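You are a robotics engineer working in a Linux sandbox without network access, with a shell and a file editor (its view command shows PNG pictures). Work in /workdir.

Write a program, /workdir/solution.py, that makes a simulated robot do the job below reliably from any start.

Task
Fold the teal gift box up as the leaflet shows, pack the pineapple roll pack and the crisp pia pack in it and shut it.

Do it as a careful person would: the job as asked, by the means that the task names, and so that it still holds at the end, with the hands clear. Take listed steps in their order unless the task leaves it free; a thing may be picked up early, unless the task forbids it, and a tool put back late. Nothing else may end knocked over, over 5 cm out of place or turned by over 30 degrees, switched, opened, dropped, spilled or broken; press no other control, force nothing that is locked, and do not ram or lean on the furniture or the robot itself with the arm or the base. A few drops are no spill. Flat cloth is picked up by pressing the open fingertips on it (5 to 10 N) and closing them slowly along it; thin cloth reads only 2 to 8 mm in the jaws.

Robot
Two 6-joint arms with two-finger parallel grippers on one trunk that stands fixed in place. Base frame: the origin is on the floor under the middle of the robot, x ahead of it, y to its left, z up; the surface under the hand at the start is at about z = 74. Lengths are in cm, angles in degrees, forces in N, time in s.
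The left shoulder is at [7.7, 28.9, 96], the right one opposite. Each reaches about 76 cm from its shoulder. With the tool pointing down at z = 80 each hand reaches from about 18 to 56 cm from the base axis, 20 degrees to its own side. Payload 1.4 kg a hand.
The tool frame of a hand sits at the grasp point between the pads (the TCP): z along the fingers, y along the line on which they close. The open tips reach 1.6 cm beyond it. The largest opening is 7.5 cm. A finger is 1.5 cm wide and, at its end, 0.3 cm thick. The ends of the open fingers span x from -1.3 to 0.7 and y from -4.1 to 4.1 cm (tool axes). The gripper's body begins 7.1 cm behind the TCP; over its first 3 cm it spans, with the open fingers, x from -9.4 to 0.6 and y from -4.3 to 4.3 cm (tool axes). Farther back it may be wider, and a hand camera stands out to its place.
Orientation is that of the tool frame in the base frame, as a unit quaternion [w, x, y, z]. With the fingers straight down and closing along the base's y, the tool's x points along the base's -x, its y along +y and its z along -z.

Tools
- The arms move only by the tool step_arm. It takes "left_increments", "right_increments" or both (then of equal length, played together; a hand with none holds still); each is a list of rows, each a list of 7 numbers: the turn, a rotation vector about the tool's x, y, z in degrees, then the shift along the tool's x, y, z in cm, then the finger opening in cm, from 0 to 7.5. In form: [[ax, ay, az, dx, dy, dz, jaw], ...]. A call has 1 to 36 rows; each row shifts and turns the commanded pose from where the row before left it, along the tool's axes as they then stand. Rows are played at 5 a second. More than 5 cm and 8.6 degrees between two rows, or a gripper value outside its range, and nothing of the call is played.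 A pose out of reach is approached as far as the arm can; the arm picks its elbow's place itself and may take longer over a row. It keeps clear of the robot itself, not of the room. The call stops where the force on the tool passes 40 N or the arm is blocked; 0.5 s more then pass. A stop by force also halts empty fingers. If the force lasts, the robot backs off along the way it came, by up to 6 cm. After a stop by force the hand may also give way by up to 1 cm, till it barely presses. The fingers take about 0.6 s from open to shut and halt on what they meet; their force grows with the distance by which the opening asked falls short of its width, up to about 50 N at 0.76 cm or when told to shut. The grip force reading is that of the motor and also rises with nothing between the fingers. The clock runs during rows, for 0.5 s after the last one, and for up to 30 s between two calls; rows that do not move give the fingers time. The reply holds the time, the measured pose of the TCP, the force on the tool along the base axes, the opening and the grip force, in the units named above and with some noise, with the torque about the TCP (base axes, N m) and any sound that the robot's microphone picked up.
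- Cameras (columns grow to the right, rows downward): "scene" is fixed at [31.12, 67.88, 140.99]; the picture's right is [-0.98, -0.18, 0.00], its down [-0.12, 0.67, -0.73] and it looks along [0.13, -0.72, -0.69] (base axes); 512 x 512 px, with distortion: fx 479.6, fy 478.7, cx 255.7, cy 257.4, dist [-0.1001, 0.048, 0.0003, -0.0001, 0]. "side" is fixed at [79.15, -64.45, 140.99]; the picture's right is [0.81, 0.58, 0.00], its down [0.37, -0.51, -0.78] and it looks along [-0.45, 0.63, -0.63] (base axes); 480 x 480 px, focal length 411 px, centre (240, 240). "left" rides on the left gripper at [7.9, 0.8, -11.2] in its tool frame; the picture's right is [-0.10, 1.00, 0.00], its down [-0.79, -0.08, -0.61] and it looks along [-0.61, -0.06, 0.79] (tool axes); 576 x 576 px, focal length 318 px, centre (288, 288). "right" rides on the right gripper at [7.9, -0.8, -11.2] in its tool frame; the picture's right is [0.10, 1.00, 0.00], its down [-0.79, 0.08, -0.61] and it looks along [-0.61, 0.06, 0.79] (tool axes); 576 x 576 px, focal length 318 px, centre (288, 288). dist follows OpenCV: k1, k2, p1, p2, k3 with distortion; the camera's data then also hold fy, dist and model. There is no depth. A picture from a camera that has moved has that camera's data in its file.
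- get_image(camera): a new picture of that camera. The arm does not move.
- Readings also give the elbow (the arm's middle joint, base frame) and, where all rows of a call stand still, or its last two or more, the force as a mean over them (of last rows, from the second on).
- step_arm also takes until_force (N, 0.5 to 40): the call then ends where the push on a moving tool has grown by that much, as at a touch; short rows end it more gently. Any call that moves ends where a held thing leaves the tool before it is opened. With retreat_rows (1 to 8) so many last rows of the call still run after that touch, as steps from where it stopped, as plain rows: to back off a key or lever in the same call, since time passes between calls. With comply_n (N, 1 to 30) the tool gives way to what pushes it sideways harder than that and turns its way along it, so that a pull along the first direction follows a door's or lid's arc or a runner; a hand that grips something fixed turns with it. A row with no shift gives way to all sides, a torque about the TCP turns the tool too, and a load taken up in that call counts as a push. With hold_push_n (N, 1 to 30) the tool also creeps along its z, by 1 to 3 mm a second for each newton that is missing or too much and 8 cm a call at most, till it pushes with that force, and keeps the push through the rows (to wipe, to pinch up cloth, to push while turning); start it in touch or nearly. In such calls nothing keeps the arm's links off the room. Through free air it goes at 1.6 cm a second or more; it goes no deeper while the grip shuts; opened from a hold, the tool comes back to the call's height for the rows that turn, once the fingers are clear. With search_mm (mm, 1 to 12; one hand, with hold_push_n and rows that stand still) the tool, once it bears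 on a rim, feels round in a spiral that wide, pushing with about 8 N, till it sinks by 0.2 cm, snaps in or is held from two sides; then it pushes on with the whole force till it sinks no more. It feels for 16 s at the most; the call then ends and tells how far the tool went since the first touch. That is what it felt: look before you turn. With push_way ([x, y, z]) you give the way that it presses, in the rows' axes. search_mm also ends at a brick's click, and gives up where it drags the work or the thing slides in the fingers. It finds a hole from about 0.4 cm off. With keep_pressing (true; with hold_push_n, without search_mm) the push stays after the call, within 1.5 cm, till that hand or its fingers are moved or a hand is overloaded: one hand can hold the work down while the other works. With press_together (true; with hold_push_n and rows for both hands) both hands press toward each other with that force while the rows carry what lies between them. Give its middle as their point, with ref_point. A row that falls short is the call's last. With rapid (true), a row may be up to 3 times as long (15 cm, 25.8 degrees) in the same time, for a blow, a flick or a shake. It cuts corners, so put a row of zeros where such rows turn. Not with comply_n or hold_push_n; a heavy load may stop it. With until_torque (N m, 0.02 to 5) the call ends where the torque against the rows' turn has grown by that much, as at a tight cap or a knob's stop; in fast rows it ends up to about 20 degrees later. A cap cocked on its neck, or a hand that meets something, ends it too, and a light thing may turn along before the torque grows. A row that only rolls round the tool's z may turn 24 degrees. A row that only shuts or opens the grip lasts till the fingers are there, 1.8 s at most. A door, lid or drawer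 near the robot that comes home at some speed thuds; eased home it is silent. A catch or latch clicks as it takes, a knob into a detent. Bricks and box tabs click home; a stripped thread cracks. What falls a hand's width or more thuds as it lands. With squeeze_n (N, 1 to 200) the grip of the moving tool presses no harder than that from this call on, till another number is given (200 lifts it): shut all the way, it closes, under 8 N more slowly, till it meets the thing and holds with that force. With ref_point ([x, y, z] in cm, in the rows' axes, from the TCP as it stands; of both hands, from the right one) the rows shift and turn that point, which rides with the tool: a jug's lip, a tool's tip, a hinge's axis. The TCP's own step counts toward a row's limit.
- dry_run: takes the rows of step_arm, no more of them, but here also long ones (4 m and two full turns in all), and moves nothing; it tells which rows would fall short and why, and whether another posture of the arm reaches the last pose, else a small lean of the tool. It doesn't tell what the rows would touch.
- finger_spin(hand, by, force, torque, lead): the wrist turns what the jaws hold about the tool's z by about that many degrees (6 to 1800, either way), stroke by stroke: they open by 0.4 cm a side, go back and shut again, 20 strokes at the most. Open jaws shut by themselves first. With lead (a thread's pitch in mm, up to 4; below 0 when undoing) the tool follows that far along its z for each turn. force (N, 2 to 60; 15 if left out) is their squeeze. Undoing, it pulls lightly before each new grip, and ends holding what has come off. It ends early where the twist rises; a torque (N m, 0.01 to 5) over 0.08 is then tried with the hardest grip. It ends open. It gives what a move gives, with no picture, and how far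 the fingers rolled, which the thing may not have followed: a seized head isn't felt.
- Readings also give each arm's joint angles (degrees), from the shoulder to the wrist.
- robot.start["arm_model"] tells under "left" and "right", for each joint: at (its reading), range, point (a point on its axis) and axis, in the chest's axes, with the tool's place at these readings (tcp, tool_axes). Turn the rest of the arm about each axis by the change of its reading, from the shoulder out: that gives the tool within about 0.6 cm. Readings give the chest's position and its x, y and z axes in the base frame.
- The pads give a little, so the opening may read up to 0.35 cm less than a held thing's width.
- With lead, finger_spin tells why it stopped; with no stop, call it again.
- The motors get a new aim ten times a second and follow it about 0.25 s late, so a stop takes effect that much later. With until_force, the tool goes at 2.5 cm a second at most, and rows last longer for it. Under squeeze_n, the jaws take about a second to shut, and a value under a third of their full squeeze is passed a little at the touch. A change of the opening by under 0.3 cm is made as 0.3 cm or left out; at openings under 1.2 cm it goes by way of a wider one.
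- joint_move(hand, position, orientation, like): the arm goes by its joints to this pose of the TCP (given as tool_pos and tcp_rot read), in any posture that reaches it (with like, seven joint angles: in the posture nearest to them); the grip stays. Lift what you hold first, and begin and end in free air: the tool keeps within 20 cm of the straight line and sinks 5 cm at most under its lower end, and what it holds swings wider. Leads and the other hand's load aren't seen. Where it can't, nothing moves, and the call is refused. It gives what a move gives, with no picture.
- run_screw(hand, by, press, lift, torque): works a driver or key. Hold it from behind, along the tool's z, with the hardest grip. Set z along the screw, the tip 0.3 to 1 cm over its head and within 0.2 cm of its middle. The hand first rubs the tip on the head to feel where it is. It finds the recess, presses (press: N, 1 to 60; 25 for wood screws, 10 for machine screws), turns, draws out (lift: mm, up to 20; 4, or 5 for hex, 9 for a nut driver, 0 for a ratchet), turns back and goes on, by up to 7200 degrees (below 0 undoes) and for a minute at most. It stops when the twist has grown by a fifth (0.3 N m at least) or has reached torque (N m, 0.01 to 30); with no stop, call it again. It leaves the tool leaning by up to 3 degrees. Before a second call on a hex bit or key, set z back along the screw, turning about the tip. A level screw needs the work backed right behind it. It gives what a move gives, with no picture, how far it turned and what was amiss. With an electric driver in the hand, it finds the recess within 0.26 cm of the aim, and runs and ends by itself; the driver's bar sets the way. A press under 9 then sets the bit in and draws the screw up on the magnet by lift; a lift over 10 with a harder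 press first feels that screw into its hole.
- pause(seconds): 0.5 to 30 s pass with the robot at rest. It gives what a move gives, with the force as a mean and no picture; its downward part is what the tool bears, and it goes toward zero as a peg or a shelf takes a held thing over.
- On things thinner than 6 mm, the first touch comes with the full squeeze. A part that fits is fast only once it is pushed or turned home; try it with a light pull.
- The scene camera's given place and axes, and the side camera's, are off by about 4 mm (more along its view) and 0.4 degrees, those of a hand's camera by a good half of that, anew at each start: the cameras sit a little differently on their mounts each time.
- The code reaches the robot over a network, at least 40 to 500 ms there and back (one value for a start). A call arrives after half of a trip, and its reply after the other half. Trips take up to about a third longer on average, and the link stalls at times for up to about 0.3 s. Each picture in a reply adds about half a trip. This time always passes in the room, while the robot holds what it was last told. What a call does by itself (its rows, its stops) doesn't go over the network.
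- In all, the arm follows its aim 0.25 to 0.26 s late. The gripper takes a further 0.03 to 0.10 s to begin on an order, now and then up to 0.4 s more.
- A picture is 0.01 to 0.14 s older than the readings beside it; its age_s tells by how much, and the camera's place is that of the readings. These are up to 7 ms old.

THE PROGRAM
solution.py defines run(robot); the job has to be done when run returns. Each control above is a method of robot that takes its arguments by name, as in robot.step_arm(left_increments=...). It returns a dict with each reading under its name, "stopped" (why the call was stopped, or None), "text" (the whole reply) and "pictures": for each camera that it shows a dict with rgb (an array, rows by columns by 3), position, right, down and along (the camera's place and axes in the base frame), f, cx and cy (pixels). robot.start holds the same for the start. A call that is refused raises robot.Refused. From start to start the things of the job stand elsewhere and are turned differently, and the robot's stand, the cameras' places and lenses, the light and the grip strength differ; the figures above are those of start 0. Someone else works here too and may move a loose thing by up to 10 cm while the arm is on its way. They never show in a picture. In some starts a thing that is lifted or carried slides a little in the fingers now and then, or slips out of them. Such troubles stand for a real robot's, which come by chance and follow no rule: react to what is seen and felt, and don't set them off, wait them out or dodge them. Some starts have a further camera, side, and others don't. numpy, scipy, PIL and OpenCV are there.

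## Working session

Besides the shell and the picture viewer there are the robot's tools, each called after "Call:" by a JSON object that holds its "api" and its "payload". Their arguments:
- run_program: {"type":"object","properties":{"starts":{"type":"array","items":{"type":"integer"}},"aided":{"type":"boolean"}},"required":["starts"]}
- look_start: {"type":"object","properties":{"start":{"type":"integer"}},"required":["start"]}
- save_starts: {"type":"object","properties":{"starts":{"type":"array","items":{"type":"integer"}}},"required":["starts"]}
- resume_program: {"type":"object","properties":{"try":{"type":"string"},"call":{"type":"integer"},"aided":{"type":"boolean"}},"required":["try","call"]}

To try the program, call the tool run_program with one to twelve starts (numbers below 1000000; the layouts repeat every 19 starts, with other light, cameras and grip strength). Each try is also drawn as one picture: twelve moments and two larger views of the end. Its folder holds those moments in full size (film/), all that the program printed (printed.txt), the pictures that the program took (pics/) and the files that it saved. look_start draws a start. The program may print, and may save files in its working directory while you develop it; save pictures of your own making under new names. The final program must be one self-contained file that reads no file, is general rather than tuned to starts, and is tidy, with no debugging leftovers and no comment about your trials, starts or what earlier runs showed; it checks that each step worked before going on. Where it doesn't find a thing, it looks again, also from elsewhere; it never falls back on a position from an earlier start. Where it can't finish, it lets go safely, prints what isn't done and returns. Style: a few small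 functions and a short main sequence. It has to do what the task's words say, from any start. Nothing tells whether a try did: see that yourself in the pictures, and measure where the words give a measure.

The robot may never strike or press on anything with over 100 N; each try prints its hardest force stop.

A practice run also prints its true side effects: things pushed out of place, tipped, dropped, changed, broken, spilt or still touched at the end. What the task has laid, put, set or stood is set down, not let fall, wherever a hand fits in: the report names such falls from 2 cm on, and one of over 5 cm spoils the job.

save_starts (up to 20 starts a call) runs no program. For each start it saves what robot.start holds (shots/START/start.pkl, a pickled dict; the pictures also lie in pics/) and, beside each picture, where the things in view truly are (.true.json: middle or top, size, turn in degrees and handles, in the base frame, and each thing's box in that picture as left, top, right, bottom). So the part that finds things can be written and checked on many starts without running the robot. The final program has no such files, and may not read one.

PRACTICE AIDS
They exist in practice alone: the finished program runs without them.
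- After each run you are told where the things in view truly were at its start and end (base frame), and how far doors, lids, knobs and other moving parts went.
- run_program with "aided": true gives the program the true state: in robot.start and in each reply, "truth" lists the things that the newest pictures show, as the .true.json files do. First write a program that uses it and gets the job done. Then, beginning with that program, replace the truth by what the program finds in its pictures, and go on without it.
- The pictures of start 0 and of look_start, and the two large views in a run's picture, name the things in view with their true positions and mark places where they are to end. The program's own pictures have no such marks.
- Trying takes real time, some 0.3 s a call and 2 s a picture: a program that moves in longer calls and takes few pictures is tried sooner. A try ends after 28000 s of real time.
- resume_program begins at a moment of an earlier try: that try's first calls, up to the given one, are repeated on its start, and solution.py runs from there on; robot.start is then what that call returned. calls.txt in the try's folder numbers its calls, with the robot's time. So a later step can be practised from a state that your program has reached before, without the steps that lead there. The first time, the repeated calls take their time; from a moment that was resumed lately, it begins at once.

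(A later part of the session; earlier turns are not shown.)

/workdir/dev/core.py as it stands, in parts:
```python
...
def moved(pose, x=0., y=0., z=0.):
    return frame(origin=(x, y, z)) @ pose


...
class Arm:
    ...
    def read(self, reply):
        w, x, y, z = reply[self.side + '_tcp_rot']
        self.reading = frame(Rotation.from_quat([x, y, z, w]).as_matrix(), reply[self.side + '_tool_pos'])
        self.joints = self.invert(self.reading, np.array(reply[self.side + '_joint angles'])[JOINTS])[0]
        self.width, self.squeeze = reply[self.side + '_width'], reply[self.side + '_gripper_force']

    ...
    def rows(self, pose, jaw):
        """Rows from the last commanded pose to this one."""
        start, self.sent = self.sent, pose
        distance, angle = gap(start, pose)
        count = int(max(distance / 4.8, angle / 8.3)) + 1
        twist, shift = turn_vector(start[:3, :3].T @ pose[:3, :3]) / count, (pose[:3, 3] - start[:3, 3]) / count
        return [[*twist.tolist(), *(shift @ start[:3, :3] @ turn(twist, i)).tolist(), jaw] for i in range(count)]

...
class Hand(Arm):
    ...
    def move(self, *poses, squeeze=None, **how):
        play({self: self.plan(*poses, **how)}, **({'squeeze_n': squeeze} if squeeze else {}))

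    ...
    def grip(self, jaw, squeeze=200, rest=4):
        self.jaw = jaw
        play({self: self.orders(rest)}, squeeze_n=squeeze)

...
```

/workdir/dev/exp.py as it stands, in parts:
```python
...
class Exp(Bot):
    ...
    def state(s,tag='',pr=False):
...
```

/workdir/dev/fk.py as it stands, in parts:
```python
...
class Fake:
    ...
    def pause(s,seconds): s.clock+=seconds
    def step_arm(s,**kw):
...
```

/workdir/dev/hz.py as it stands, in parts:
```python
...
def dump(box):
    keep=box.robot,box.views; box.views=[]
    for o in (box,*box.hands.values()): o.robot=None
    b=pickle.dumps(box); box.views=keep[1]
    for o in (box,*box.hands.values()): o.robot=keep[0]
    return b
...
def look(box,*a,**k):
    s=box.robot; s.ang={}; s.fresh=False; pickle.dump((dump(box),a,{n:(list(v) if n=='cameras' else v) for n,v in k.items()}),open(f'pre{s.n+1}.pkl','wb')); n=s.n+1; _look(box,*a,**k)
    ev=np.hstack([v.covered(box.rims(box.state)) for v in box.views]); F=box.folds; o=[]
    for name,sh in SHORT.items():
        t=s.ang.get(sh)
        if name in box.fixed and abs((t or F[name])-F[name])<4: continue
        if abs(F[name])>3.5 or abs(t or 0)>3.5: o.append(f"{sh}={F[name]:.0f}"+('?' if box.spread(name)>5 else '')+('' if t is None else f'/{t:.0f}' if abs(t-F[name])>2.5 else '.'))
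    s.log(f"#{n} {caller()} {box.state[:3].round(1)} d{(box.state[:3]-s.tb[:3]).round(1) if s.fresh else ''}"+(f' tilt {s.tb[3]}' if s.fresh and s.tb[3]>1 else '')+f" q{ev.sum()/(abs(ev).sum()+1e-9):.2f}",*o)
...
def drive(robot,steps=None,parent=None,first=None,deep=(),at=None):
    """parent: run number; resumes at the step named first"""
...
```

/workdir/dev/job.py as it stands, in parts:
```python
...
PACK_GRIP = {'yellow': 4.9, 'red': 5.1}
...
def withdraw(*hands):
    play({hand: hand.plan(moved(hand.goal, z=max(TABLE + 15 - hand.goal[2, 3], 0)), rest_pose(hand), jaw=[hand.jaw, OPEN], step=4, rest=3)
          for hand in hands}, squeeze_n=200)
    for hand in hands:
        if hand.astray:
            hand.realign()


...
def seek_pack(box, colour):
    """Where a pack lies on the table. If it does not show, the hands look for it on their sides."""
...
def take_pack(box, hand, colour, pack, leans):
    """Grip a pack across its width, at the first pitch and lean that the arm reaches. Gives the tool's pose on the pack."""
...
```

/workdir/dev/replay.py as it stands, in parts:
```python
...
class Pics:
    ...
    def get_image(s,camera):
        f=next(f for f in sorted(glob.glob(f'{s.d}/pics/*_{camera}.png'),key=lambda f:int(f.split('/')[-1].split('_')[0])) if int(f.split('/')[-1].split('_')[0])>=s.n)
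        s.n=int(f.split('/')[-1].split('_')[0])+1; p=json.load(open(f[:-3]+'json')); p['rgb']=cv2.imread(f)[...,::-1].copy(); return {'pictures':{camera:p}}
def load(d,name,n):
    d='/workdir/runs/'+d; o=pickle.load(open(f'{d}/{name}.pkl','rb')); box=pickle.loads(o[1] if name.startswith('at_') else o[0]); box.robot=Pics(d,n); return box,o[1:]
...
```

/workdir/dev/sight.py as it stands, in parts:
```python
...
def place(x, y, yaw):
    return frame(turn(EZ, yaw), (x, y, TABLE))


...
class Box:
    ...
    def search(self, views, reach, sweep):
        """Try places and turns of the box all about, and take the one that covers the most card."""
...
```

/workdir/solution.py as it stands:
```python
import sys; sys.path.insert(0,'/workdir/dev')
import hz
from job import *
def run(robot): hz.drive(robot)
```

```bash
cd /workdir; cat > /tmp/k.py <<'E'
import glob,re
for f in sorted(glob.glob('/workdir/runs/1[012]*/log.txt')):
    L=open(f).read().split('\n'); out=[]
    for i,l in enumerate(L):
        if re.search(r'put_pack:\d+ fit_pack yellow',l):
            t=[float(x) for x in re.findall(r'-?[\d.]+',l.split('true')[1])]
            h=[re.search(r' w (\S+)',p)[1] for p in L[i-7:i] if ' w ' in p and ('put_pack' in p or 'grip_g' in p)]
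            print(f.split('/')[-2][:3]+':'+f.split('/')[-2][9:],h[-1],'tilt',t[4],end=' | ')
E
python3 /tmp/k.py
```

```text
105:0 4.64/2 tilt 1.0 | 105:2 4.63/3 tilt 1.0 | 105:7 4.64/2 tilt 1.0 | 111:10 4.63/3 tilt 2.0 | 111:12 4.62/2 tilt 0.0 | 111:15 4.64/3 tilt 1.0 | 111:18 4.62/2 tilt 1.0 | 111:3 4.64/2 tilt 2.0 | 111:4 4.62/2 tilt 1.0 | 112:11 4.69/2 tilt 1.0 | 112:17 4.56/1 tilt 2.0 | 112:6 4.56/1 tilt 2.0 | 112:8 4.63/2 tilt 1.0 | 112:9 4.62/3 tilt 1.0 | 123:19 4.80/1 tilt 1.0 | 123:20 4.88/2 tilt 2.0 | 123:21 4.91/2 tilt 0.0 | 123:24 4.94/2 tilt 5.0 | 123:26 4.91/1 tilt 1.0 | 123:28 4.90/1 tilt 1.0 | 123:32 4.91/0 tilt 4.0 | 123:33 4.92/1 tilt 2.0 | 126:22 4.94/0 tilt 90.0 | 126:23 4.83/2 tilt 1.0 | 126:25 4.88/1 tilt 4.0 | 126:27 4.91/0 tilt 4.0 | 126:29 4.87/1 tilt 10.0 | 126:30 4.93/0 tilt 2.0 | 126:31 4.92/1 tilt 14.0 | 126:35 4.92/1 tilt 9.0 | 
```

```bash
cd /workdir && ls -d runs/11[5-9]*; cat $(ls -d runs/119* | head -1)/solution.py; for d in runs/11[6-9]*; do echo $d; head -c 900 $d/printed.txt; done
```

```text
runs/115_start6
runs/116_start6
runs/117_start6
runs/118_start6
runs/119_start6
import numpy as np
def run(robot):
    def g(j,n=2,q=False,s=200):
        r=robot.step_arm(left_increments=n*[[0,0,0,0,0,0,j]],squeeze_n=s)
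        if not q: print(f"{r['left_width']:.2f}/{r['left_gripper_force']:.1f}{'!' if r['stopped'] else ''}",end=' ')
    def hold():
        R=[robot.pause(seconds=.5) for i in range(5)]; print(f"({R[-1]['left_width']:.2f}/{np.mean([r['left_gripper_force'] for r in R]):.1f})",end=' ')
    def pk(): print([(t['centre'],t['tilt'],t['size']) for t in robot.get_image(camera="left")["truth"] if "pine" in t["name"]])
    for k in range(12):
        g(5.8+k*.03,q=1); g(0,4,s=1.5); hold()
    pk()
runs/116_start6
5.80>5.81/0.1 5.45>5.40/0.0 5.04>5.02/0.9 4.66>4.63/1.1 
5.80>5.83/0.1 5.47>5.45/0.0 4.99>4.94/0.1 4.68>4.66/1.0 
5.80>5.76/0.0 5.40>5.35/0.0 5.09>5.06/0.1 4.60>4.58/1.4 
5.80>5.78/0.1 5.42>5.40/0.0 5.04>5.09/0.1 4.63>4.61/0.4 
5.80>5.81/0.0 5.45>5.40/0.0 5.04>5.02/0.0 4.66>4.44/1.6 
5.80>5.83/0.0 5.47>5.45/0.0 4.99>4.94/0.2 4.68>4.66/0.6 
5.80>5.76/0.2 5.40>5.35/0.0 5.09>5.04/0.1 4.68>4.66/0.4 
5.80>5.76/0.0 5.40>5.38/0.0 5.02>5.06/0.1 4.60>4.58/1.1 
steps .3
5.80>5.78/0.0 5.52>5.50/0.0 5.24>5.18/0.0 4.92>4.90/0.1 4.64>4.61/1.3 
5.80>5.81/0.1 5.55>5.52/0.1 5.26>5.21/0.0 4.95>4.92/0.0 4.66>4.63/0.9 
5.80>5.83/0.2 5.57>5.52/0.1 5.26>5.23/0.1 4.97>4.92/0.1 4.66>4.63/0.1 
5.80>5.83/0.1 5.57>5.54/0.0 5.28>5.23/0.0 4.97>4.94/0.1 4.68>4.66/1.0 
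one go
5.80>5.76/0.0 4.60>4.56/0.3 
5.80>5.76/0.1 4.60>4.58/0.4 
5.80>5.78/0.2 4.62>4.58/0.7 
5.80>5.81/0.1 4.65>4.75/0.1 
5.80>5.86/0.0 4.60>4.44/1.2 runs/117_start6
6.05>6.10/0.1 5.74>5.71/0.0 5.45>5.40/0.1 5.14>5.11/0.6 (5.11/0.1) (5.11/0.7) (5.11/0.1) 
5.95>5.90/0.1 5.64>5.62/0.1 5.36>5.30/0.2 5.04>5.02/0.6 (5.02/0.4) (5.02/0.6) (5.02/0.6) 
5.85>5.83/0.1 5.57>5.52/0.1 5.26>5.23/0.0 4.97>4.85/1.1 (4.85/1.1) (4.85/1.7) (4.85/1.0) 
5.95>5.95/0.0 5.59>5.54/0.2 5.38>5.54/0.0 5.08>5.06/1.9 (5.04/0.6) (5.06/1.0) (5.04/0.6) 
5.75>5.76/0.0 5.40>5.35/0.0 5.19>5.35/0.1 4.89>4.94/0.0 (4.87/1.0) (4.85/0.9) (4.87/0.9) 
5.95>5.98/0.0 5.62>5.57/0.1 5.31>5.28/0.1 5.02>4.97/0.2 (4.97/0.4) (4.97/0.2) (4.97/0.3) 
5.85>5.88/0.1 5.52>5.47/0.1 5.21>5.16/0.1 4.90>4.87/0.4 (4.90/1.1) (4.90/0.7) (4.90/0.7) 
5.65>5.69/0.0 5.33>5.28/0.1 5.02>4.99/0.0 4.73>4.70/1.9 (4.70/1.2) (4.70/0.5) (4.70/0.9) 
5.95>5.90/0.0 5.64>5.59/0.1 5.33>5.30/0.0 5.04>4.99/0.1 (4.99/0.0) (4.99/0.0) (4.99/0.1) 
5.85>5.81/0.1 5.55>5.50/0.0 5.24>5.21/0.1 4.95>4.90/0.0 (4.90/0.0) (4.90/0.0) (4.90/0.0) 
runs/118_start6
5.05>5.02/1.0 (5.02/1.1) [([47.9, 19.3, 74.9], 0, [10.0, 5.2, 1.8])]
[([40.5, 22.0, 77.5], 0, [10.0, 5.2, 1.8])]
[([40.1, 22.4, 77.2], 2, [10.0, 5.2, 1.8])]
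[([46.7, 19.5, 74.9], 0, [10.0, 5.2, 1.8])]
4.95>4.92/1.3 (4.92/0.8) 4.95>4.92/1.2! (4.92/0.8) 4.97>4.94/1.1 (4.94/0.9) 4.97>4.80/1.3 (4.80/1.1) 4.95>4.92/1.1 (4.92/0.9) 4.97>4.92/0.8 (4.92/1.0) 4.97>4.94/1.0 (4.94/0.7) 4.97>4.87/0.7 (4.87/1.0) 5.02>4.99/0.7 (4.99/0.6) 5.02>4.99/1.0 (4.99/0.5) 5.02>5.02/1.0 (4.99/0.7) 4.95>4.92/1.2 (4.92/0.9) [([46.8, 19.3, 74.9], 0, [10.0, 5.2, 1.8])]
runs/119_start6
4.85/1.0 (4.82/0.9) 4.58/2.3 (4.58/2.1) 4.63/2.5 (4.63/1.9) 4.51/2.2 (4.51/2.5) 4.58/2.2 (4.58/2.3) 4.85/2.3 (4.85/1.6) 4.66/1.9 (4.66/1.7) 4.80/1.0 (4.80/1.7) 4.56/1.6 (4.56/2.2) 5.21/0.6 (5.21/1.0) 4.92/1.1 (4.56/2.4) 4.54/2.9 (4.54/2.4) [([48.2, 19.1, 74.9], 0, [10.0, 5.2, 1.8])]
```

```bash
cd /workdir && cat > solution.py <<'E'
import sys,os; sys.path.insert(0,'/workdir/dev')
import hz,job
from job import *
W={22:[4.9,4.9,4.8,4.8,4.8,4.8],31:[4.9,4.9,4.8,4.8,4.8,4.8],29:[4.9,4.9,4.7,4.7,4.7,4.7],35:[4.9,4.9,4.7,4.7,4.7,4.7],6:6*[4.7],17:6*[4.8]}
def test(box,left,right):
    s=box.robot; box.look(creep=0)
    for w in W[int(os.getcwd().split('start')[-1])]:
        PACK_GRIP['yellow']=w
        pack=seek_pack(box,'yellow'); hand=left if pack[1,3]>0 else right; o=[]
        def pk(): s.get_image(camera=hand.side); o.append(int(s.packs['pinea'][4]))
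        grasp=take_pack(box,hand,'yellow',pack,[(31,0),(24,0)])
        f=np.mean([s.pause(seconds=.5)[hand.side+'_gripper_force'] for _ in range(5)])
        at=lambda x,y,z: place(40.4,0,0)@moved(grasp,x,hand.sign*y,z)
        hand.move(moved(hand.goal, z=2), at(-2, 18, 3), at(-2, 16, 8.5), at(-2, 4, 8.5), step=2.5, rest=0); pk()
        off=hand.tip()-s.packs['pinea'][:3]-np.r_[(box.state[:2]-s.tb[:2]),0]
        s.pause(seconds=5); pk()
        hand.move(at(-2,16,8.5),at(-2,40,4),step=2.5); pk()
        print(w,f'{hand.width:.2f}/{f:.1f}',off.round(1),o)
        hand.move(at(-2,40,-.1),step=.5,push=-EZ); hand.grip(OPEN); withdraw(hand)
def run(robot): hz.drive(robot,[survey,park_packs,test])
E
```

```text
(no output)
```

Call:
{"api": "run_program", "payload": {"starts": [22,31,29,35,6,17], "aided": true}}

```text
start 22: the program ran to its end; ended at 329 s after 243 calls; force stops 0; side effects: none; picture: runs/127_start22/film.png
truly, at the start (base frame, cm): teal gift box middle [37.6, -14.7, 74.1], turned -78.0 degrees; pineapple roll pack middle [49.4, 26.7, 74.9], turned -61.0 degrees; teal gift box inside top [38.0, -14.6, 74.3], turned -78.0 degrees; crisp pia pack middle [59.5, -35.0, 74.9], turned -114.0 degrees; teal gift box right front ear middle [31.1, -26.8, 74.1], turned to -0.0 degrees (shut 90.0, open 0.0); teal gift box left inner wall middle [33.9, 3.1, 74.1], turned to 0.0 degrees (shut 90.0, open 0.0); teal gift box front wall middle [28.9, -16.5, 74.1], turned to 0.0 degrees (shut 90.0, open 0.0); teal gift box right outer wall middle [39.9, -25.8, 74.1], turned to -0.0 degrees (shut 90.0, open 0.0); teal gift box right wall top middle [40.6, -29.1, 74.1], turned to 0.0 degrees (shut 90.0, open 0.0); teal gift box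 left wall top middle [34.6, -0.2, 74.1], turned to 0.0 degrees (shut 90.0, open 0.0); teal gift box right inner wall middle [41.3, -32.4, 74.1], turned to 0.0 degrees (shut 90.0, open 0.0); teal gift box left front ear middle [26.8, -6.1, 74.1], turned to -0.0 degrees (shut 90.0, open 0.0); teal gift box left outer wall middle [35.3, -3.5, 74.1], turned to -0.0 degrees (shut 90.0, open 0.0); teal gift box right back ear middle [48.4, -23.2, 74.1], turned to 0.0 degrees (shut 90.0, open 0.0); teal gift box left back ear middle [44.1, -2.5, 74.1], turned to 0.0 degrees (shut 90.0, open 0.0); teal gift box back wall middle [46.4, -12.8, 74.1], turned to -0.0 degrees (shut 90.0, open 0.0)
truly, at the end (base frame, cm): teal gift box middle [37.8, -13.3, 74.2], turned -80.0 degrees; pineapple roll pack middle [38.8, 39.3, 74.9], turned 0.0 degrees; teal gift box inside top [38.2, -13.2, 74.3], turned -80.0 degrees; crisp pia pack middle [38.1, -39.8, 74.9], turned 180.0 degrees; teal gift box right front ear middle [31.1, -25.3, 74.2], turned to 0.0 degrees (shut 90.0, open 0.0); teal gift box right outer wall middle [39.9, -24.5, 74.2], turned to 0.0 degrees (shut 90.0, open 0.0); teal gift box right wall top middle [40.5, -27.8, 74.2], turned to 0.0 degrees (shut 90.0, open 0.0); teal gift box right inner wall middle [41.1, -31.1, 74.2], turned to 0.0 degrees (shut 90.0, open 0.0); teal gift box front wall middle [29.0, -14.9, 74.2], turned to -0.0 degrees (shut 90.0, open 0.0); teal gift box right back ear middle [48.4, -22.1, 74.2], turned to 0.0 degrees (shut 90.0, open 0.0); teal gift box back wall middle [46.6, -11.7, 74.2], turned to -0.0 degrees (shut 90.0, open 0.0); teal gift box left inner wall middle [34.5, 4.5, 74.2], turned to 0.0 degrees (shut 90.0, open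 0.0); teal gift box left front ear middle [27.2, -4.5, 74.2], turned to -0.0 degrees (shut 90.0, open 0.0); teal gift box left outer wall middle [35.7, -2.1, 74.2], turned to -0.0 degrees (shut 90.0, open 0.0); teal gift box right lid wing middle [57.1, -19.3, 74.2], turned to 0.0 degrees (shut 90.0, open 0.0); teal gift box left wall top middle [35.1, 1.2, 74.2], turned to 0.0 degrees (shut 90.0, open 0.0)
truly, parts that move: teal gift box right front ear turns from 90 (shut) to 0 (open) degrees: -0 at the start, -0 to -0 on the way, 0 at the end; teal gift box left inner wall turns from 90 (shut) to 0 (open) degrees: 0 at the start, 0 to 0 on the way, 0 at the end; teal gift box front wall turns from 90 (shut) to 0 (open) degrees: 0 at the start, 0 to 0 on the way, -0 at the end; teal gift box right outer wall turns from 90 (shut) to 0 (open) degrees: -0 at the start, -0 to -0 on the way, 0 at the end; teal gift box right wall top turns from 90 (shut) to 0 (open) degrees: 0 at the start, 0 to 0 on the way, 0 at the end; teal gift box left wall top turns from 90 (shut) to 0 (open) degrees: 0 at the start, 0 to 0 on the way, 0 at the end; teal gift box right inner wall turns from 90 (shut) to 0 (open) degrees: 0 at the start, 0 to 0 on the way, 0 at the end; teal gift box left front ear turns from 90 (shut) to 0 (open) degrees: -0 at the start, -0 to -0 on the way, -0 at the end
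4.9 4.85/1.0 [-1.4 -0.4 -0.2] [3, 3, 3]
4.9 4.80/0.9 [-1.5 -0.5 -0.4] [1, 2, 2]
4.8 4.82/1.1 [-1.4 -0.5 -0.4] [1, 2, 2]
4.8 4.82/1.3 [-0.3 -0.5 -0.1] [1, 2, 2]
4.8 4.82/1.0 [-0.3 -0.4 -0.1] [1, 2, 1]
4.8 4.85/0.8 [-1.4 -0.4 -0.1] [3, 3, 3]

start 31: the program ran to its end; ended at 377 s after 232 calls; force stops 0; side effects: none; picture: runs/127_start31/film.png
truly, at the start (base frame, cm): teal gift box middle [32.6, -0.7, 74.1], turned -144.0 degrees; pineapple roll pack middle [53.5, 28.8, 74.9], turned -47.0 degrees; teal gift box inside top [32.8, -1.0, 74.3], turned -144.0 degrees; crisp pia pack middle [29.5, -30.9, 74.9], turned -66.0 degrees; teal gift box right back ear middle [29.1, -14.0, 74.1], turned to 0.0 degrees (shut 90.0, open 0.0); teal gift box right lid wing middle [35.2, -20.7, 74.1], turned to 0.0 degrees (shut 90.0, open 0.0); teal gift box back wall middle [37.8, -8.0, 74.1], turned to -0.0 degrees (shut 90.0, open 0.0); teal gift box right outer wall middle [23.3, -7.3, 74.1], turned to -0.0 degrees (shut 90.0, open 0.0); teal gift box right wall top middle [20.5, -9.3, 74.1], turned to -0.0 degrees (shut 90.0, open 0.0); teal gift box lid middle [42.9, -15.1, 74.1], turned to -0.0 degrees (shut 90.0, open 0.0); teal gift box right inner wall middle [17.8, -11.2, 74.1], turned to -0.0 degrees (shut 90.0, open 0.0); teal gift box right front ear middle [18.8, 0.3, 74.1], turned to -0.0 degrees (shut 90.0, open 0.0); teal gift box tuck flap middle [47.8, -21.9, 74.1], turned to -0.0 degrees (shut 90.0, open 0.0); teal gift box left back ear middle [46.3, -1.7, 74.1], turned to 0.0 degrees (shut 90.0, open 0.0); teal gift box left lid wing middle [50.6, -9.7, 74.1], turned to 0.0 degrees (shut 90.0, open 0.0); teal gift box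 front wall middle [27.4, 6.6, 74.1], turned to 0.0 degrees (shut 90.0, open 0.0)
truly, at the end (base frame, cm): teal gift box middle [32.6, -0.7, 74.1], turned -144.0 degrees; pineapple roll pack middle [37.6, 39.1, 74.9], turned 0.0 degrees; teal gift box inside top [32.8, -1.0, 74.3], turned -144.0 degrees; crisp pia pack middle [37.0, -40.2, 74.9], turned 0.0 degrees; teal gift box right lid wing middle [35.2, -20.7, 74.1], turned to 0.0 degrees (shut 90.0, open 0.0); teal gift box right back ear middle [29.1, -14.0, 74.1], turned to 0.0 degrees (shut 90.0, open 0.0); teal gift box left front ear middle [36.0, 12.7, 74.1], turned to -0.0 degrees (shut 90.0, open 0.0); teal gift box lid middle [42.9, -15.1, 74.1], turned to -0.0 degrees (shut 90.0, open 0.0); teal gift box tuck flap middle [47.8, -21.9, 74.1], turned to -0.0 degrees (shut 90.0, open 0.0); teal gift box back wall middle [37.8, -8.0, 74.1], turned to -0.0 degrees (shut 90.0, open 0.0); teal gift box front wall middle [27.4, 6.6, 74.1], turned to 0.0 degrees (shut 90.0, open 0.0); teal gift box left wall top middle [44.6, 7.9, 74.1], turned to 0.0 degrees (shut 90.0, open 0.0); teal gift box left inner wall middle [47.3, 9.9, 74.1], turned to 0.0 degrees (shut 90.0, open 0.0); teal gift box left outer wall middle [41.8, 6.0, 74.1], turned to -0.0 degrees (shut 90.0, open 0.0); teal gift box right wall top middle [20.5, -9.3, 74.1], turned to -0.0 degrees (shut 90.0, open 0.0); teal gift box right outer wall middle [23.3, -7.3, 74.1], turned to -0.0 degrees (shut 90.0, open 0.0)
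truly, parts that move: teal gift box right back ear turns from 90 (shut) to 0 (open) degrees: 0 at the start, 0 to 0 on the way, 0 at the end; teal gift box right lid wing turns from 90 (shut) to 0 (open) degrees: 0 at the start, 0 to 0 on the way, 0 at the end; teal gift box back wall turns from 90 (shut) to 0 (open) degrees: -0 at the start, -0 to -0 on the way, -0 at the end; teal gift box right outer wall turns from 90 (shut) to 0 (open) degrees: -0 at the start, -0 to -0 on the way, -0 at the end; teal gift box right wall top turns from 90 (shut) to 0 (open) degrees: -0 at the start, -0 to -0 on the way, -0 at the end; teal gift box lid turns from 90 (shut) to 0 (open) degrees: -0 at the start, -0 to -0 on the way, -0 at the end; teal gift box right inner wall turns from 90 (shut) to 0 (open) degrees: -0 at the start, -0 to -0 on the way, -0 at the end; teal gift box right front ear turns from 90 (shut) to 0 (open) degrees: -0 at the start, -0 to -0 on the way, -0 at the end
4.9 4.92/1.0 [-1.1 -0.6 -0.2] [2, 2, 1]
4.9 4.92/1.1 [-0.6 -0.5 -0. ] [1, 1, 1]
4.8 4.83/1.6 [-1.  -0.6  0.1] [0, 0, 0]
4.8 4.83/1.6 [-0.8 -0.6 -0.1] [1, 1, 1]
4.8 4.83/1.5 [-0.9 -0.5 -0.1] [1, 1, 1]
4.8 4.83/1.7 [-1.1 -0.6  0.1] [4, 4, 4]

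start 29: the program ran to its end; ended at 331 s after 238 calls; force stops 0; side effects: none; picture: runs/127_start29/film.png
truly, at the start (base frame, cm): teal gift box middle [32.6, 8.4, 74.1], turned -96.0 degrees; pineapple roll pack middle [23.6, 42.4, 74.9], turned 67.0 degrees; teal gift box inside top [33.0, 8.3, 74.3], turned -96.0 degrees; crisp pia pack middle [40.2, -23.1, 74.9], turned -176.0 degrees; teal gift box right wall top middle [31.0, -6.3, 74.1], turned to 0.0 degrees (shut 90.0, open 0.0); teal gift box right inner wall middle [30.6, -9.6, 74.1], turned to 0.0 degrees (shut 90.0, open 0.0); teal gift box right outer wall middle [31.4, -3.0, 74.1], turned to -0.0 degrees (shut 90.0, open 0.0); teal gift box right front ear middle [22.7, -1.2, 74.1], turned to -0.0 degrees (shut 90.0, open 0.0); teal gift box left wall top middle [34.2, 23.1, 74.1], turned to 0.0 degrees (shut 90.0, open 0.0); teal gift box left inner wall middle [34.6, 26.4, 74.1], turned to 0.0 degrees (shut 90.0, open 0.0); teal gift box left outer wall middle [33.9, 19.7, 74.1], turned to -0.0 degrees (shut 90.0, open 0.0); teal gift box left front ear middle [25.0, 19.9, 74.1], turned to -0.0 degrees (shut 90.0, open 0.0); teal gift box right back ear middle [40.2, -3.2, 74.1], turned to 0.0 degrees (shut 90.0, open 0.0); teal gift box left back ear middle [42.6, 17.9, 74.1], turned to 0.0 degrees (shut 90.0, open 0.0); teal gift box front wall middle [23.8, 9.3, 74.1], turned to 0.0 degrees (shut 90.0, open 0.0); teal gift box back wall middle [41.5, 7.4, 74.1], turned to -0.0 degrees (shut 90.0, open 0.0)
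truly, at the end (base frame, cm): teal gift box middle [32.6, 8.4, 74.1], turned -96.0 degrees; pineapple roll pack middle [38.4, 39.5, 74.9], turned 1.0 degrees; teal gift box inside top [33.0, 8.3, 74.3], turned -96.0 degrees; crisp pia pack middle [37.7, -39.8, 74.9], turned 180.0 degrees; teal gift box left inner wall middle [34.6, 26.4, 74.1], turned to 0.0 degrees (shut 90.0, open 0.0); teal gift box left wall top middle [34.2, 23.1, 74.1], turned to 0.0 degrees (shut 90.0, open 0.0); teal gift box left outer wall middle [33.9, 19.7, 74.1], turned to -0.0 degrees (shut 90.0, open 0.0); teal gift box left front ear middle [25.0, 19.9, 74.1], turned to -0.0 degrees (shut 90.0, open 0.0); teal gift box left back ear middle [42.6, 17.9, 74.1], turned to 0.0 degrees (shut 90.0, open 0.0); teal gift box right inner wall middle [30.6, -9.6, 74.1], turned to 0.0 degrees (shut 90.0, open 0.0); teal gift box front wall middle [23.8, 9.3, 74.1], turned to 0.0 degrees (shut 90.0, open 0.0); teal gift box right wall top middle [31.0, -6.3, 74.1], turned to 0.0 degrees (shut 90.0, open 0.0); teal gift box back wall middle [41.5, 7.4, 74.1], turned to -0.0 degrees (shut 90.0, open 0.0); teal gift box left lid wing middle [51.4, 15.8, 74.1], turned to 0.0 degrees (shut 90.0, open 0.0); teal gift box right outer wall middle [31.4, -3.0, 74.1], turned to -0.0 degrees (shut 90.0, open 0.0); teal gift box right back ear middle [40.2, -3.2, 74.1], turned to 0.0 degrees (shut 90.0, open 0.0)
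truly, parts that move: teal gift box right wall top turns from 90 (shut) to 0 (open) degrees: 0 at the start, 0 to 0 on the way, 0 at the end; teal gift box right inner wall turns from 90 (shut) to 0 (open) degrees: 0 at the start, 0 to 0 on the way, 0 at the end; teal gift box right outer wall turns from 90 (shut) to 0 (open) degrees: -0 at the start, -0 to -0 on the way, -0 at the end; teal gift box right front ear turns from 90 (shut) to 0 (open) degrees: -0 at the start, -0 to -0 on the way, -0 at the end; teal gift box left wall top turns from 90 (shut) to 0 (open) degrees: 0 at the start, 0 to 0 on the way, 0 at the end; teal gift box left inner wall turns from 90 (shut) to 0 (open) degrees: 0 at the start, 0 to 0 on the way, 0 at the end; teal gift box left outer wall turns from 90 (shut) to 0 (open) degrees: -0 at the start, -0 to -0 on the way, -0 at the end; teal gift box left front ear turns from 90 (shut) to 0 (open) degrees: -0 at the start, -0 to -0 on the way, -0 at the end
4.9 4.80/1.3 [-1.5 -0.5 -0.1] [1, 1, 1]
4.9 4.92/0.8 [-1.4 -0.5 -0.2] [1, 2, 1]
4.7 4.73/1.6 [-0.8 -0.6  0.1] [1, 2, 1]
4.7 4.73/1.7 [-1.2 -0.6 -0. ] [1, 1, 1]
4.7 4.73/1.6 [-1.5 -0.5 -0. ] [1, 1, 1]
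4.7 4.73/1.6 [-1.4 -0.5 -0.3] [1, 1, 1]

start 35: the program ran to its end; ended at 356 s after 235 calls; force stops 0; side effects: none; picture: runs/127_start35/film.png
truly, at the start (base frame, cm): teal gift box middle [29.3, 4.9, 74.1], turned -99.0 degrees; pineapple roll pack middle [49.7, 23.1, 74.9], turned 147.0 degrees; teal gift box inside top [29.7, 4.9, 74.3], turned -99.0 degrees; crisp pia pack middle [43.3, -23.2, 74.9], turned 15.0 degrees; teal gift box left outer wall middle [31.0, 16.2, 74.1], turned to -0.0 degrees (shut 90.0, open 0.0); teal gift box left wall top middle [31.5, 19.6, 74.1], turned to 0.0 degrees (shut 90.0, open 0.0); teal gift box left front ear middle [22.2, 16.7, 74.1], turned to -0.0 degrees (shut 90.0, open 0.0); teal gift box left inner wall middle [32.0, 22.8, 74.1], turned to 0.0 degrees (shut 90.0, open 0.0); teal gift box left back ear middle [39.6, 14.1, 74.1], turned to 0.0 degrees (shut 90.0, open 0.0); teal gift box front wall middle [20.5, 6.3, 74.1], turned to 0.0 degrees (shut 90.0, open 0.0); teal gift box back wall middle [38.2, 3.6, 74.1], turned to -0.0 degrees (shut 90.0, open 0.0); teal gift box left lid wing middle [48.4, 11.6, 74.1], turned to 0.0 degrees (shut 90.0, open 0.0); teal gift box right front ear middle [19.0, -4.3, 74.1], turned to -0.0 degrees (shut 90.0, open 0.0); teal gift box right outer wall middle [27.6, -6.3, 74.1], turned to -0.0 degrees (shut 90.0, open 0.0); teal gift box lid middle [46.9, 2.3, 74.1], turned to -0.0 degrees (shut 90.0, open 0.0); teal gift box right back ear middle [36.5, -6.9, 74.1], turned to 0.0 degrees (shut 90.0, open 0.0)
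truly, at the end (base frame, cm): teal gift box middle [29.3, 4.9, 74.1], turned -99.0 degrees; pineapple roll pack middle [38.2, 39.9, 74.9], turned 180.0 degrees; teal gift box inside top [29.7, 4.9, 74.3], turned -99.0 degrees; crisp pia pack middle [37.9, -39.2, 74.9], turned 0.0 degrees; teal gift box left inner wall middle [32.0, 22.8, 74.1], turned to 0.0 degrees (shut 90.0, open 0.0); teal gift box left wall top middle [31.5, 19.6, 74.1], turned to 0.0 degrees (shut 90.0, open 0.0); teal gift box left outer wall middle [31.0, 16.2, 74.1], turned to -0.0 degrees (shut 90.0, open 0.0); teal gift box left back ear middle [39.6, 14.1, 74.1], turned to 0.0 degrees (shut 90.0, open 0.0); teal gift box left front ear middle [22.2, 16.7, 74.1], turned to -0.0 degrees (shut 90.0, open 0.0); teal gift box right inner wall middle [26.6, -13.0, 74.1], turned to 0.0 degrees (shut 90.0, open 0.0); teal gift box right wall top middle [27.1, -9.7, 74.1], turned to 0.0 degrees (shut 90.0, open 0.0); teal gift box right back ear middle [36.5, -6.9, 74.1], turned to 0.0 degrees (shut 90.0, open 0.0); teal gift box left lid wing middle [48.4, 11.6, 74.1], turned to 0.0 degrees (shut 90.0, open 0.0); teal gift box right lid wing middle [45.6, -7.1, 74.1], turned to 0.0 degrees (shut 90.0, open 0.0); teal gift box right outer wall middle [27.6, -6.3, 74.1], turned to -0.0 degrees (shut 90.0, open 0.0); teal gift box back wall middle [38.2, 3.6, 74.1], turned to -0.0 degrees (shut 90.0, open 0.0)
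truly, parts that move: teal gift box left outer wall turns from 90 (shut) to 0 (open) degrees: -0 at the start, -0 to -0 on the way, -0 at the end; teal gift box left wall top turns from 90 (shut) to 0 (open) degrees: 0 at the start, 0 to 0 on the way, 0 at the end; teal gift box left front ear turns from 90 (shut) to 0 (open) degrees: -0 at the start, -0 to -0 on the way, -0 at the end; teal gift box left inner wall turns from 90 (shut) to 0 (open) degrees: 0 at the start, 0 to 0 on the way, 0 at the end; teal gift box left back ear turns from 90 (shut) to 0 (open) degrees: 0 at the start, 0 to 0 on the way, 0 at the end; teal gift box front wall turns from 90 (shut) to 0 (open) degrees: 0 at the start, 0 to 0 on the way, 0 at the end; teal gift box back wall turns from 90 (shut) to 0 (open) degrees: -0 at the start, -0 to -0 on the way, -0 at the end; teal gift box left lid wing turns from 90 (shut) to 0 (open) degrees: 0 at the start, 0 to 0 on the way, 0 at the end
4.9 4.92/1.1 [-1.7 -0.7 -0. ] [1, 1, 0]
4.9 4.92/0.9 [-1.8 -0.7 -0.1] [1, 1, 1]
4.7 4.74/2.0 [-1.6 -0.7  0. ] [1, 1, 0]
4.7 4.74/1.8 [-1.8 -0.7 -0.1] [0, 1, 0]
4.7 4.74/1.9 [-1.8 -0.7 -0. ] [1, 1, 1]
4.7 4.74/2.0 [-1.9 -0.6 -0.1] [0, 0, 1]

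start 6: the program ran to its end; ended at 384 s after 255 calls; force stops 0; side effects: gift nastar broken; picture: runs/127_start6/film.png
truly, at the start (base frame, cm): teal gift box middle [41.7, -7.7, 74.1], turned -83.0 degrees; pineapple roll pack middle [47.8, 19.1, 74.9], turned 153.0 degrees; teal gift box inside top [42.1, -7.7, 74.3], turned -83.0 degrees; crisp pia pack middle [57.2, -32.4, 74.9], turned -55.0 degrees; teal gift box left front ear middle [31.7, 1.8, 74.1], turned to -0.0 degrees (shut 90.0, open 0.0); teal gift box left wall top middle [40.0, 7.0, 74.1], turned to 0.0 degrees (shut 90.0, open 0.0); teal gift box left inner wall middle [39.6, 10.3, 74.1], turned to 0.0 degrees (shut 90.0, open 0.0); teal gift box left outer wall middle [40.4, 3.6, 74.1], turned to -0.0 degrees (shut 90.0, open 0.0); teal gift box front wall middle [32.9, -8.8, 74.1], turned to 0.0 degrees (shut 90.0, open 0.0); teal gift box left back ear middle [49.2, 3.9, 74.1], turned to 0.0 degrees (shut 90.0, open 0.0); teal gift box right front ear middle [34.2, -19.3, 74.1], turned to -0.0 degrees (shut 90.0, open 0.0); teal gift box back wall middle [50.6, -6.6, 74.1], turned to -0.0 degrees (shut 90.0, open 0.0); teal gift box right outer wall middle [43.1, -19.0, 74.1], turned to -0.0 degrees (shut 90.0, open 0.0); teal gift box left lid wing middle [58.3, 3.8, 74.1], turned to 0.0 degrees (shut 90.0, open 0.0); teal gift box right wall top middle [43.5, -22.4, 74.1], turned to 0.0 degrees (shut 90.0, open 0.0); teal gift box right back ear middle [51.8, -17.2, 74.1], turned to 0.0 degrees (shut 90.0, open 0.0)
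truly, at the end (base frame, cm): teal gift box middle [41.7, -7.7, 74.1], turned -83.0 degrees; pineapple roll pack middle [39.6, 32.0, 74.7], turned -170.0 degrees; teal gift box inside top [42.1, -7.7, 74.3], turned -83.0 degrees; crisp pia pack middle [37.5, -39.5, 74.9], turned 0.0 degrees; teal gift box right inner wall middle [43.9, -25.7, 74.1], turned to 0.0 degrees (shut 90.0, open 0.0); teal gift box right wall top middle [43.5, -22.4, 74.1], turned to 0.0 degrees (shut 90.0, open 0.0); teal gift box right front ear middle [34.2, -19.3, 74.1], turned to -0.0 degrees (shut 90.0, open 0.0); teal gift box right outer wall middle [43.1, -19.0, 74.1], turned to -0.0 degrees (shut 90.0, open 0.0); teal gift box right back ear middle [51.8, -17.2, 74.1], turned to 0.0 degrees (shut 90.0, open 0.0); teal gift box left inner wall middle [39.6, 10.3, 74.1], turned to 0.0 degrees (shut 90.0, open 0.0); teal gift box front wall middle [32.9, -8.8, 74.1], turned to 0.0 degrees (shut 90.0, open 0.0); teal gift box left wall top middle [40.0, 7.0, 74.1], turned to 0.0 degrees (shut 90.0, open 0.0); teal gift box left outer wall middle [40.4, 3.6, 74.1], turned to -0.0 degrees (shut 90.0, open 0.0); teal gift box back wall middle [50.6, -6.6, 74.1], turned to -0.0 degrees (shut 90.0, open 0.0); teal gift box right lid wing middle [60.6, -15.0, 74.1], turned to 0.0 degrees (shut 90.0, open 0.0); teal gift box left back ear middle [49.2, 3.9, 74.1], turned to 0.0 degrees (shut 90.0, open 0.0)
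truly, parts that move: teal gift box left front ear turns from 90 (shut) to 0 (open) degrees: -0 at the start, -0 to -0 on the way, -0 at the end; teal gift box left wall top turns from 90 (shut) to 0 (open) degrees: 0 at the start, 0 to 0 on the way, 0 at the end; teal gift box left inner wall turns from 90 (shut) to 0 (open) degrees: 0 at the start, 0 to 0 on the way, 0 at the end; teal gift box left outer wall turns from 90 (shut) to 0 (open) degrees: -0 at the start, -0 to -0 on the way, -0 at the end; teal gift box front wall turns from 90 (shut) to 0 (open) degrees: 0 at the start, 0 to 0 on the way, 0 at the end; teal gift box left back ear turns from 90 (shut) to 0 (open) degrees: 0 at the start, 0 to 0 on the way, 0 at the end; teal gift box right front ear turns from 90 (shut) to 0 (open) degrees: -0 at the start, -0 to -0 on the way, -0 at the end; teal gift box back wall turns from 90 (shut) to 0 (open) degrees: -0 at the start, -0 to -0 on the way, -0 at the end
4.7 4.73/1.5 [-1.5 -0.6 -0.1] [1, 1, 1]
4.7 4.73/1.4 [-1.5 -0.7 -0.2] [1, 1, 1]
4.7 4.73/1.7 [-1.4 -0.5 -0.2] [1, 1, 0]
4.7 4.78/0.4 [ -1.5 -35.1   8.5] [0, 0, 0]
4.7 4.58/0.9 [ -2.3 -29.1   8.2] [0, 0, 0]
4.7 4.68/0.4 [ -2.7 -28.    8.4] [0, 0, 0]

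start 17: the program ran to its end; ended at 360 s after 231 calls; force stops 0; side effects: none; picture: runs/127_start17/film.png
truly, at the start (base frame, cm): teal gift box middle [28.4, 9.1, 74.1], turned -111.0 degrees; pineapple roll pack middle [35.7, 41.0, 74.9], turned -96.0 degrees; teal gift box inside top [28.7, 8.9, 74.3], turned -111.0 degrees; crisp pia pack middle [52.5, -18.5, 74.9], turned -82.0 degrees; teal gift box left inner wall middle [34.9, 26.0, 74.1], turned to 0.0 degrees (shut 90.0, open 0.0); teal gift box left front ear middle [23.9, 22.1, 74.1], turned to -0.0 degrees (shut 90.0, open 0.0); teal gift box left wall top middle [33.7, 22.9, 74.1], turned to 0.0 degrees (shut 90.0, open 0.0); teal gift box left outer wall middle [32.4, 19.7, 74.1], turned to -0.0 degrees (shut 90.0, open 0.0); teal gift box left back ear middle [40.4, 15.8, 74.1], turned to 0.0 degrees (shut 90.0, open 0.0); teal gift box front wall middle [20.0, 12.3, 74.1], turned to 0.0 degrees (shut 90.0, open 0.0); teal gift box back wall middle [36.7, 5.8, 74.1], turned to -0.0 degrees (shut 90.0, open 0.0); teal gift box left lid wing middle [48.4, 11.5, 74.1], turned to 0.0 degrees (shut 90.0, open 0.0); teal gift box right front ear middle [16.3, 2.3, 74.1], turned to -0.0 degrees (shut 90.0, open 0.0); teal gift box right outer wall middle [24.3, -1.6, 74.1], turned to -0.0 degrees (shut 90.0, open 0.0); teal gift box lid middle [44.9, 2.7, 74.1], turned to -0.0 degrees (shut 90.0, open 0.0); teal gift box right back ear middle [32.8, -4.0, 74.1], turned to 0.0 degrees (shut 90.0, open 0.0)
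truly, at the end (base frame, cm): teal gift box middle [28.4, 9.1, 74.1], turned -111.0 degrees; pineapple roll pack middle [38.0, 39.6, 74.9], turned -179.0 degrees; teal gift box inside top [28.7, 8.9, 74.3], turned -111.0 degrees; crisp pia pack middle [37.4, -39.4, 74.9], turned 179.0 degrees; teal gift box left inner wall middle [34.9, 26.0, 74.1], turned to 0.0 degrees (shut 90.0, open 0.0); teal gift box left wall top middle [33.7, 22.9, 74.1], turned to 0.0 degrees (shut 90.0, open 0.0); teal gift box left outer wall middle [32.4, 19.7, 74.1], turned to -0.0 degrees (shut 90.0, open 0.0); teal gift box left front ear middle [23.9, 22.1, 74.1], turned to -0.0 degrees (shut 90.0, open 0.0); teal gift box left back ear middle [40.4, 15.8, 74.1], turned to 0.0 degrees (shut 90.0, open 0.0); teal gift box front wall middle [20.0, 12.3, 74.1], turned to 0.0 degrees (shut 90.0, open 0.0); teal gift box back wall middle [36.7, 5.8, 74.1], turned to -0.0 degrees (shut 90.0, open 0.0); teal gift box right lid wing middle [41.6, -6.2, 74.1], turned to 0.0 degrees (shut 90.0, open 0.0); teal gift box left lid wing middle [48.4, 11.5, 74.1], turned to 0.0 degrees (shut 90.0, open 0.0); teal gift box right inner wall middle [21.9, -7.8, 74.1], turned to 0.0 degrees (shut 90.0, open 0.0); teal gift box right back ear middle [32.8, -4.0, 74.1], turned to 0.0 degrees (shut 90.0, open 0.0); teal gift box right wall top middle [23.0, -4.7, 74.1], turned to 0.0 degrees (shut 90.0, open 0.0)
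truly, parts that move: teal gift box left inner wall turns from 90 (shut) to 0 (open) degrees: 0 at the start, 0 to 0 on the way, 0 at the end; teal gift box left front ear turns from 90 (shut) to 0 (open) degrees: -0 at the start, -0 to -0 on the way, -0 at the end; teal gift box left wall top turns from 90 (shut) to 0 (open) degrees: 0 at the start, 0 to 0 on the way, 0 at the end; teal gift box left outer wall turns from 90 (shut) to 0 (open) degrees: -0 at the start, -0 to -0 on the way, -0 at the end; teal gift box left back ear turns from 90 (shut) to 0 (open) degrees: 0 at the start, 0 to 0 on the way, 0 at the end; teal gift box front wall turns from 90 (shut) to 0 (open) degrees: 0 at the start, 0 to 0 on the way, 0 at the end; teal gift box back wall turns from 90 (shut) to 0 (open) degrees: -0 at the start, -0 to -0 on the way, -0 at the end; teal gift box left lid wing turns from 90 (shut) to 0 (open) degrees: 0 at the start, 0 to 0 on the way, 0 at the end
4.8 4.66/1.8 [-0.8 -0.4  0. ] [1, 1, 1]
4.8 4.65/2.0 [-1.5 -0.5 -0.2] [1, 1, 0]
4.8 4.82/1.1 [-1.4 -0.4 -0.1] [1, 1, 0]
4.8 4.82/1.2 [-1.3 -0.5 -0.1] [1, 1, 0]
4.8 4.83/1.1 [-1.4 -0.4 -0.2] [1, 1, 0]
4.8 4.76/1.3 [-1.5 -0.5 -0.2] [1, 1, 0]
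```

```bash
cd /workdir && grep -E 'grip_gently|fit_pack yellow' runs/127_start6/log.txt | sed -E 's/ +/ /g; s/take_pack>//; s/err .* w / w /; s/ F \[.*//' | grep -v ' R at' | cut -c1-130; cat > /tmp/k.py <<'E'
import pickle,sys,numpy as np
for s in 6,17,22:
    f=open(f'/workdir/runs/127_start{s}/kin.pkl','rb'); print('---',s)
    L={int(l.split()[0]):l.split(' w ')[1].split()[0] for l in open(f'/workdir/runs/127_start{s}/log.txt') if l.startswith('  ') and ' w ' in l}
    while True:
        try: n,side,c,aim,j,drag,trim,push,rows=pickle.load(f)
        except EOFError: break
        if 'grip_gently' in c and side=='left': print(round(rows[-1][6],3),L[n],end=' | ')
E
dev/py /tmp/k.py
```

```text
#62 park>take_pack:148 fit_pack yellow [ 48.1 18.4 74. -27.6] true [ 47.8 19.1 74.9 153. 0. ]
 64 83.6 grip_gently:133 L at [ 8.1 26.5 0.5]  w 5.81/0
 65 85.1 grip_gently:134 L at [ 8.1 26.5 0.5]  w 4.80/2
#90 test>take_pack:148 fit_pack yellow [37.3 40. 74. -0.8] true [ 37.2 40. 74.9 -180. 0. ]
 92 114.8 grip_gently:133 L at [-0.8 48.5 0.5]  w 5.81/0
 93 116.7 grip_gently:134 L at [-0.7 48.5 0.4]  w 4.68/1
#119 test>take_pack:148 fit_pack yellow [38.2 39.9 74. 0. ] true [ 38.1 39.9 74.9 -180. 0. ]
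 121 161.3 grip_gently:133 L at [-0. 48.3 0.4]  w 5.81/0
 122 163.0 grip_gently:134 L at [ 0. 48.2 0.4]  w 4.73/1
! #122 grip_gently:134 stopped in row 2 (left hand): the held thing left the tool; the commanded pose is now the measured one []
#150 test>take_pack:148 fit_pack yellow [38.2 39.7 74. 0. ] true [ 38. 39.7 74.9 -179. 0. ]
 152 210.0 grip_gently:133 L at [ 0. 48.1 0.4]  w 5.81/0
 153 211.3 grip_gently:134 L at [ 0.1 48.1 0.4]  w 4.73/2
#180 test>take_pack:148 fit_pack yellow [38.1 39.7 74. 0.8] true [ 37.9 39.6 74.9 -179. 0. ]
 183 258.5 grip_gently:133 L at [ 0.2 48.1 0.7]  w 5.81/0
 184 260.4 grip_gently:134 L at [ 0.3 48.1 0.8]  w 4.20/22
#210 test>take_pack:148 fit_pack yellow [39.4 37.7 74. 6.7] true [ 39.2 37.9 74.7 -173. 0. ]
 212 305.8 grip_gently:133 L at [ 1. 45.7 0.4]  w 5.78/0
 213 307.0 grip_gently:134 L at [ 1.1 45.7 0.4]  w 4.68/0
 214 308.4 grip_gently:133 L at [ 1.1 45.7 0.4]  w 5.78/0
 215 309.5 grip_gently:134 L at [ 1.1 45.7 0.4]  w 4.61/1
#237 test>take_pack:148 fit_pack yellow [39.8 31.8 74. 10.2] true [ 39.5 32.3 74.7 -170. 0. ]
 240 352.6 grip_gently:133 L at [ 0.9 39.8 0.6]  w 5.78/0
 241 354.0 grip_gently:134 L at [ 0.9 39.8 0.6]  w 4.68/0
--- 6
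5.8 5.81/0 | 4.948 4.80/2 | 5.8 5.81/0 | 4.748 4.68/1 | 5.8 5.81/0 | 4.748 4.73/1 | 5.8 5.81/0 | 4.748 4.73/2 | 5.8 5.81/0 | 4.748 4.20/22 | 5.8 5.78/0 | 4.718 4.68/0 | 5.8 5.78/0 | 4.618 4.61/1 | 5.8 5.78/0 | 4.718 4.68/0 | --- 17
7.5 7.50/0 | 5.8 5.80/0 | 4.938 4.94/2 | 5.8 5.80/0 | 4.838 4.66/2 | 5.8 5.76/0 | 4.798 4.77/7 | 5.8 5.80/0 | 4.838 4.83/1 | 5.8 5.80/0 | 4.838 4.82/1 | 5.8 5.80/0 | 4.838 4.85/2 | 5.8 5.80/0 | 4.838 4.80/0 | 5.8 5.83/0 | 4.768 4.76/1 | --- 22
5.8 5.81/0 | 4.948 4.82/1 | 5.8 5.81/0 | 4.948 4.85/2 | 4.948 4.85/2 | 5.8 5.81/0 | 4.948 4.82/1 | 5.8 5.81/0 | 4.848 4.82/1 | 5.8 5.81/0 | 4.848 4.82/1 | 5.8 5.81/0 | 4.848 4.82/1 | 5.8 5.81/0 | 4.848 4.82/1 | 
```

```bash
cd /workdir && cat > solution.py <<'E'
import numpy as np,pickle
def run(robot):
    D=[]; t=[0]; sg=[1]
    def g(js,move,s=200):
        rows=[]
        for j in js: sg[0]*=-1; rows.append([0,0,0,0,0,.15*move*sg[0],j])
        r=robot.step_arm(left_increments=rows,right_increments=rows,squeeze_n=s); dt=r['clock']-t[0]; t[0]=r['clock']
        return [dt,r['left_width'],r['right_width'],r['left_gripper_force'],r['right_gripper_force']]
    def p():
        r=robot.pause(seconds=.5); t[0]=r['clock']; return [r['left_width'],r['right_width']]
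    for k in range(40):
        for name,js,move,s in ('move1',[4.848],1,200),('only1',[4.848],0,200),('move3',3*[4.848],1,200),('sq3',[4.848],1,3),('ramp',list(np.linspace(5.7,4.848,9)),1,200):
            a=g(3*[5.8],0); b=g(js,move,s); D.append((name,a,b,p()))
    pickle.dump(D,open('D.pkl','wb'))
E
```

```text
(no output)
```

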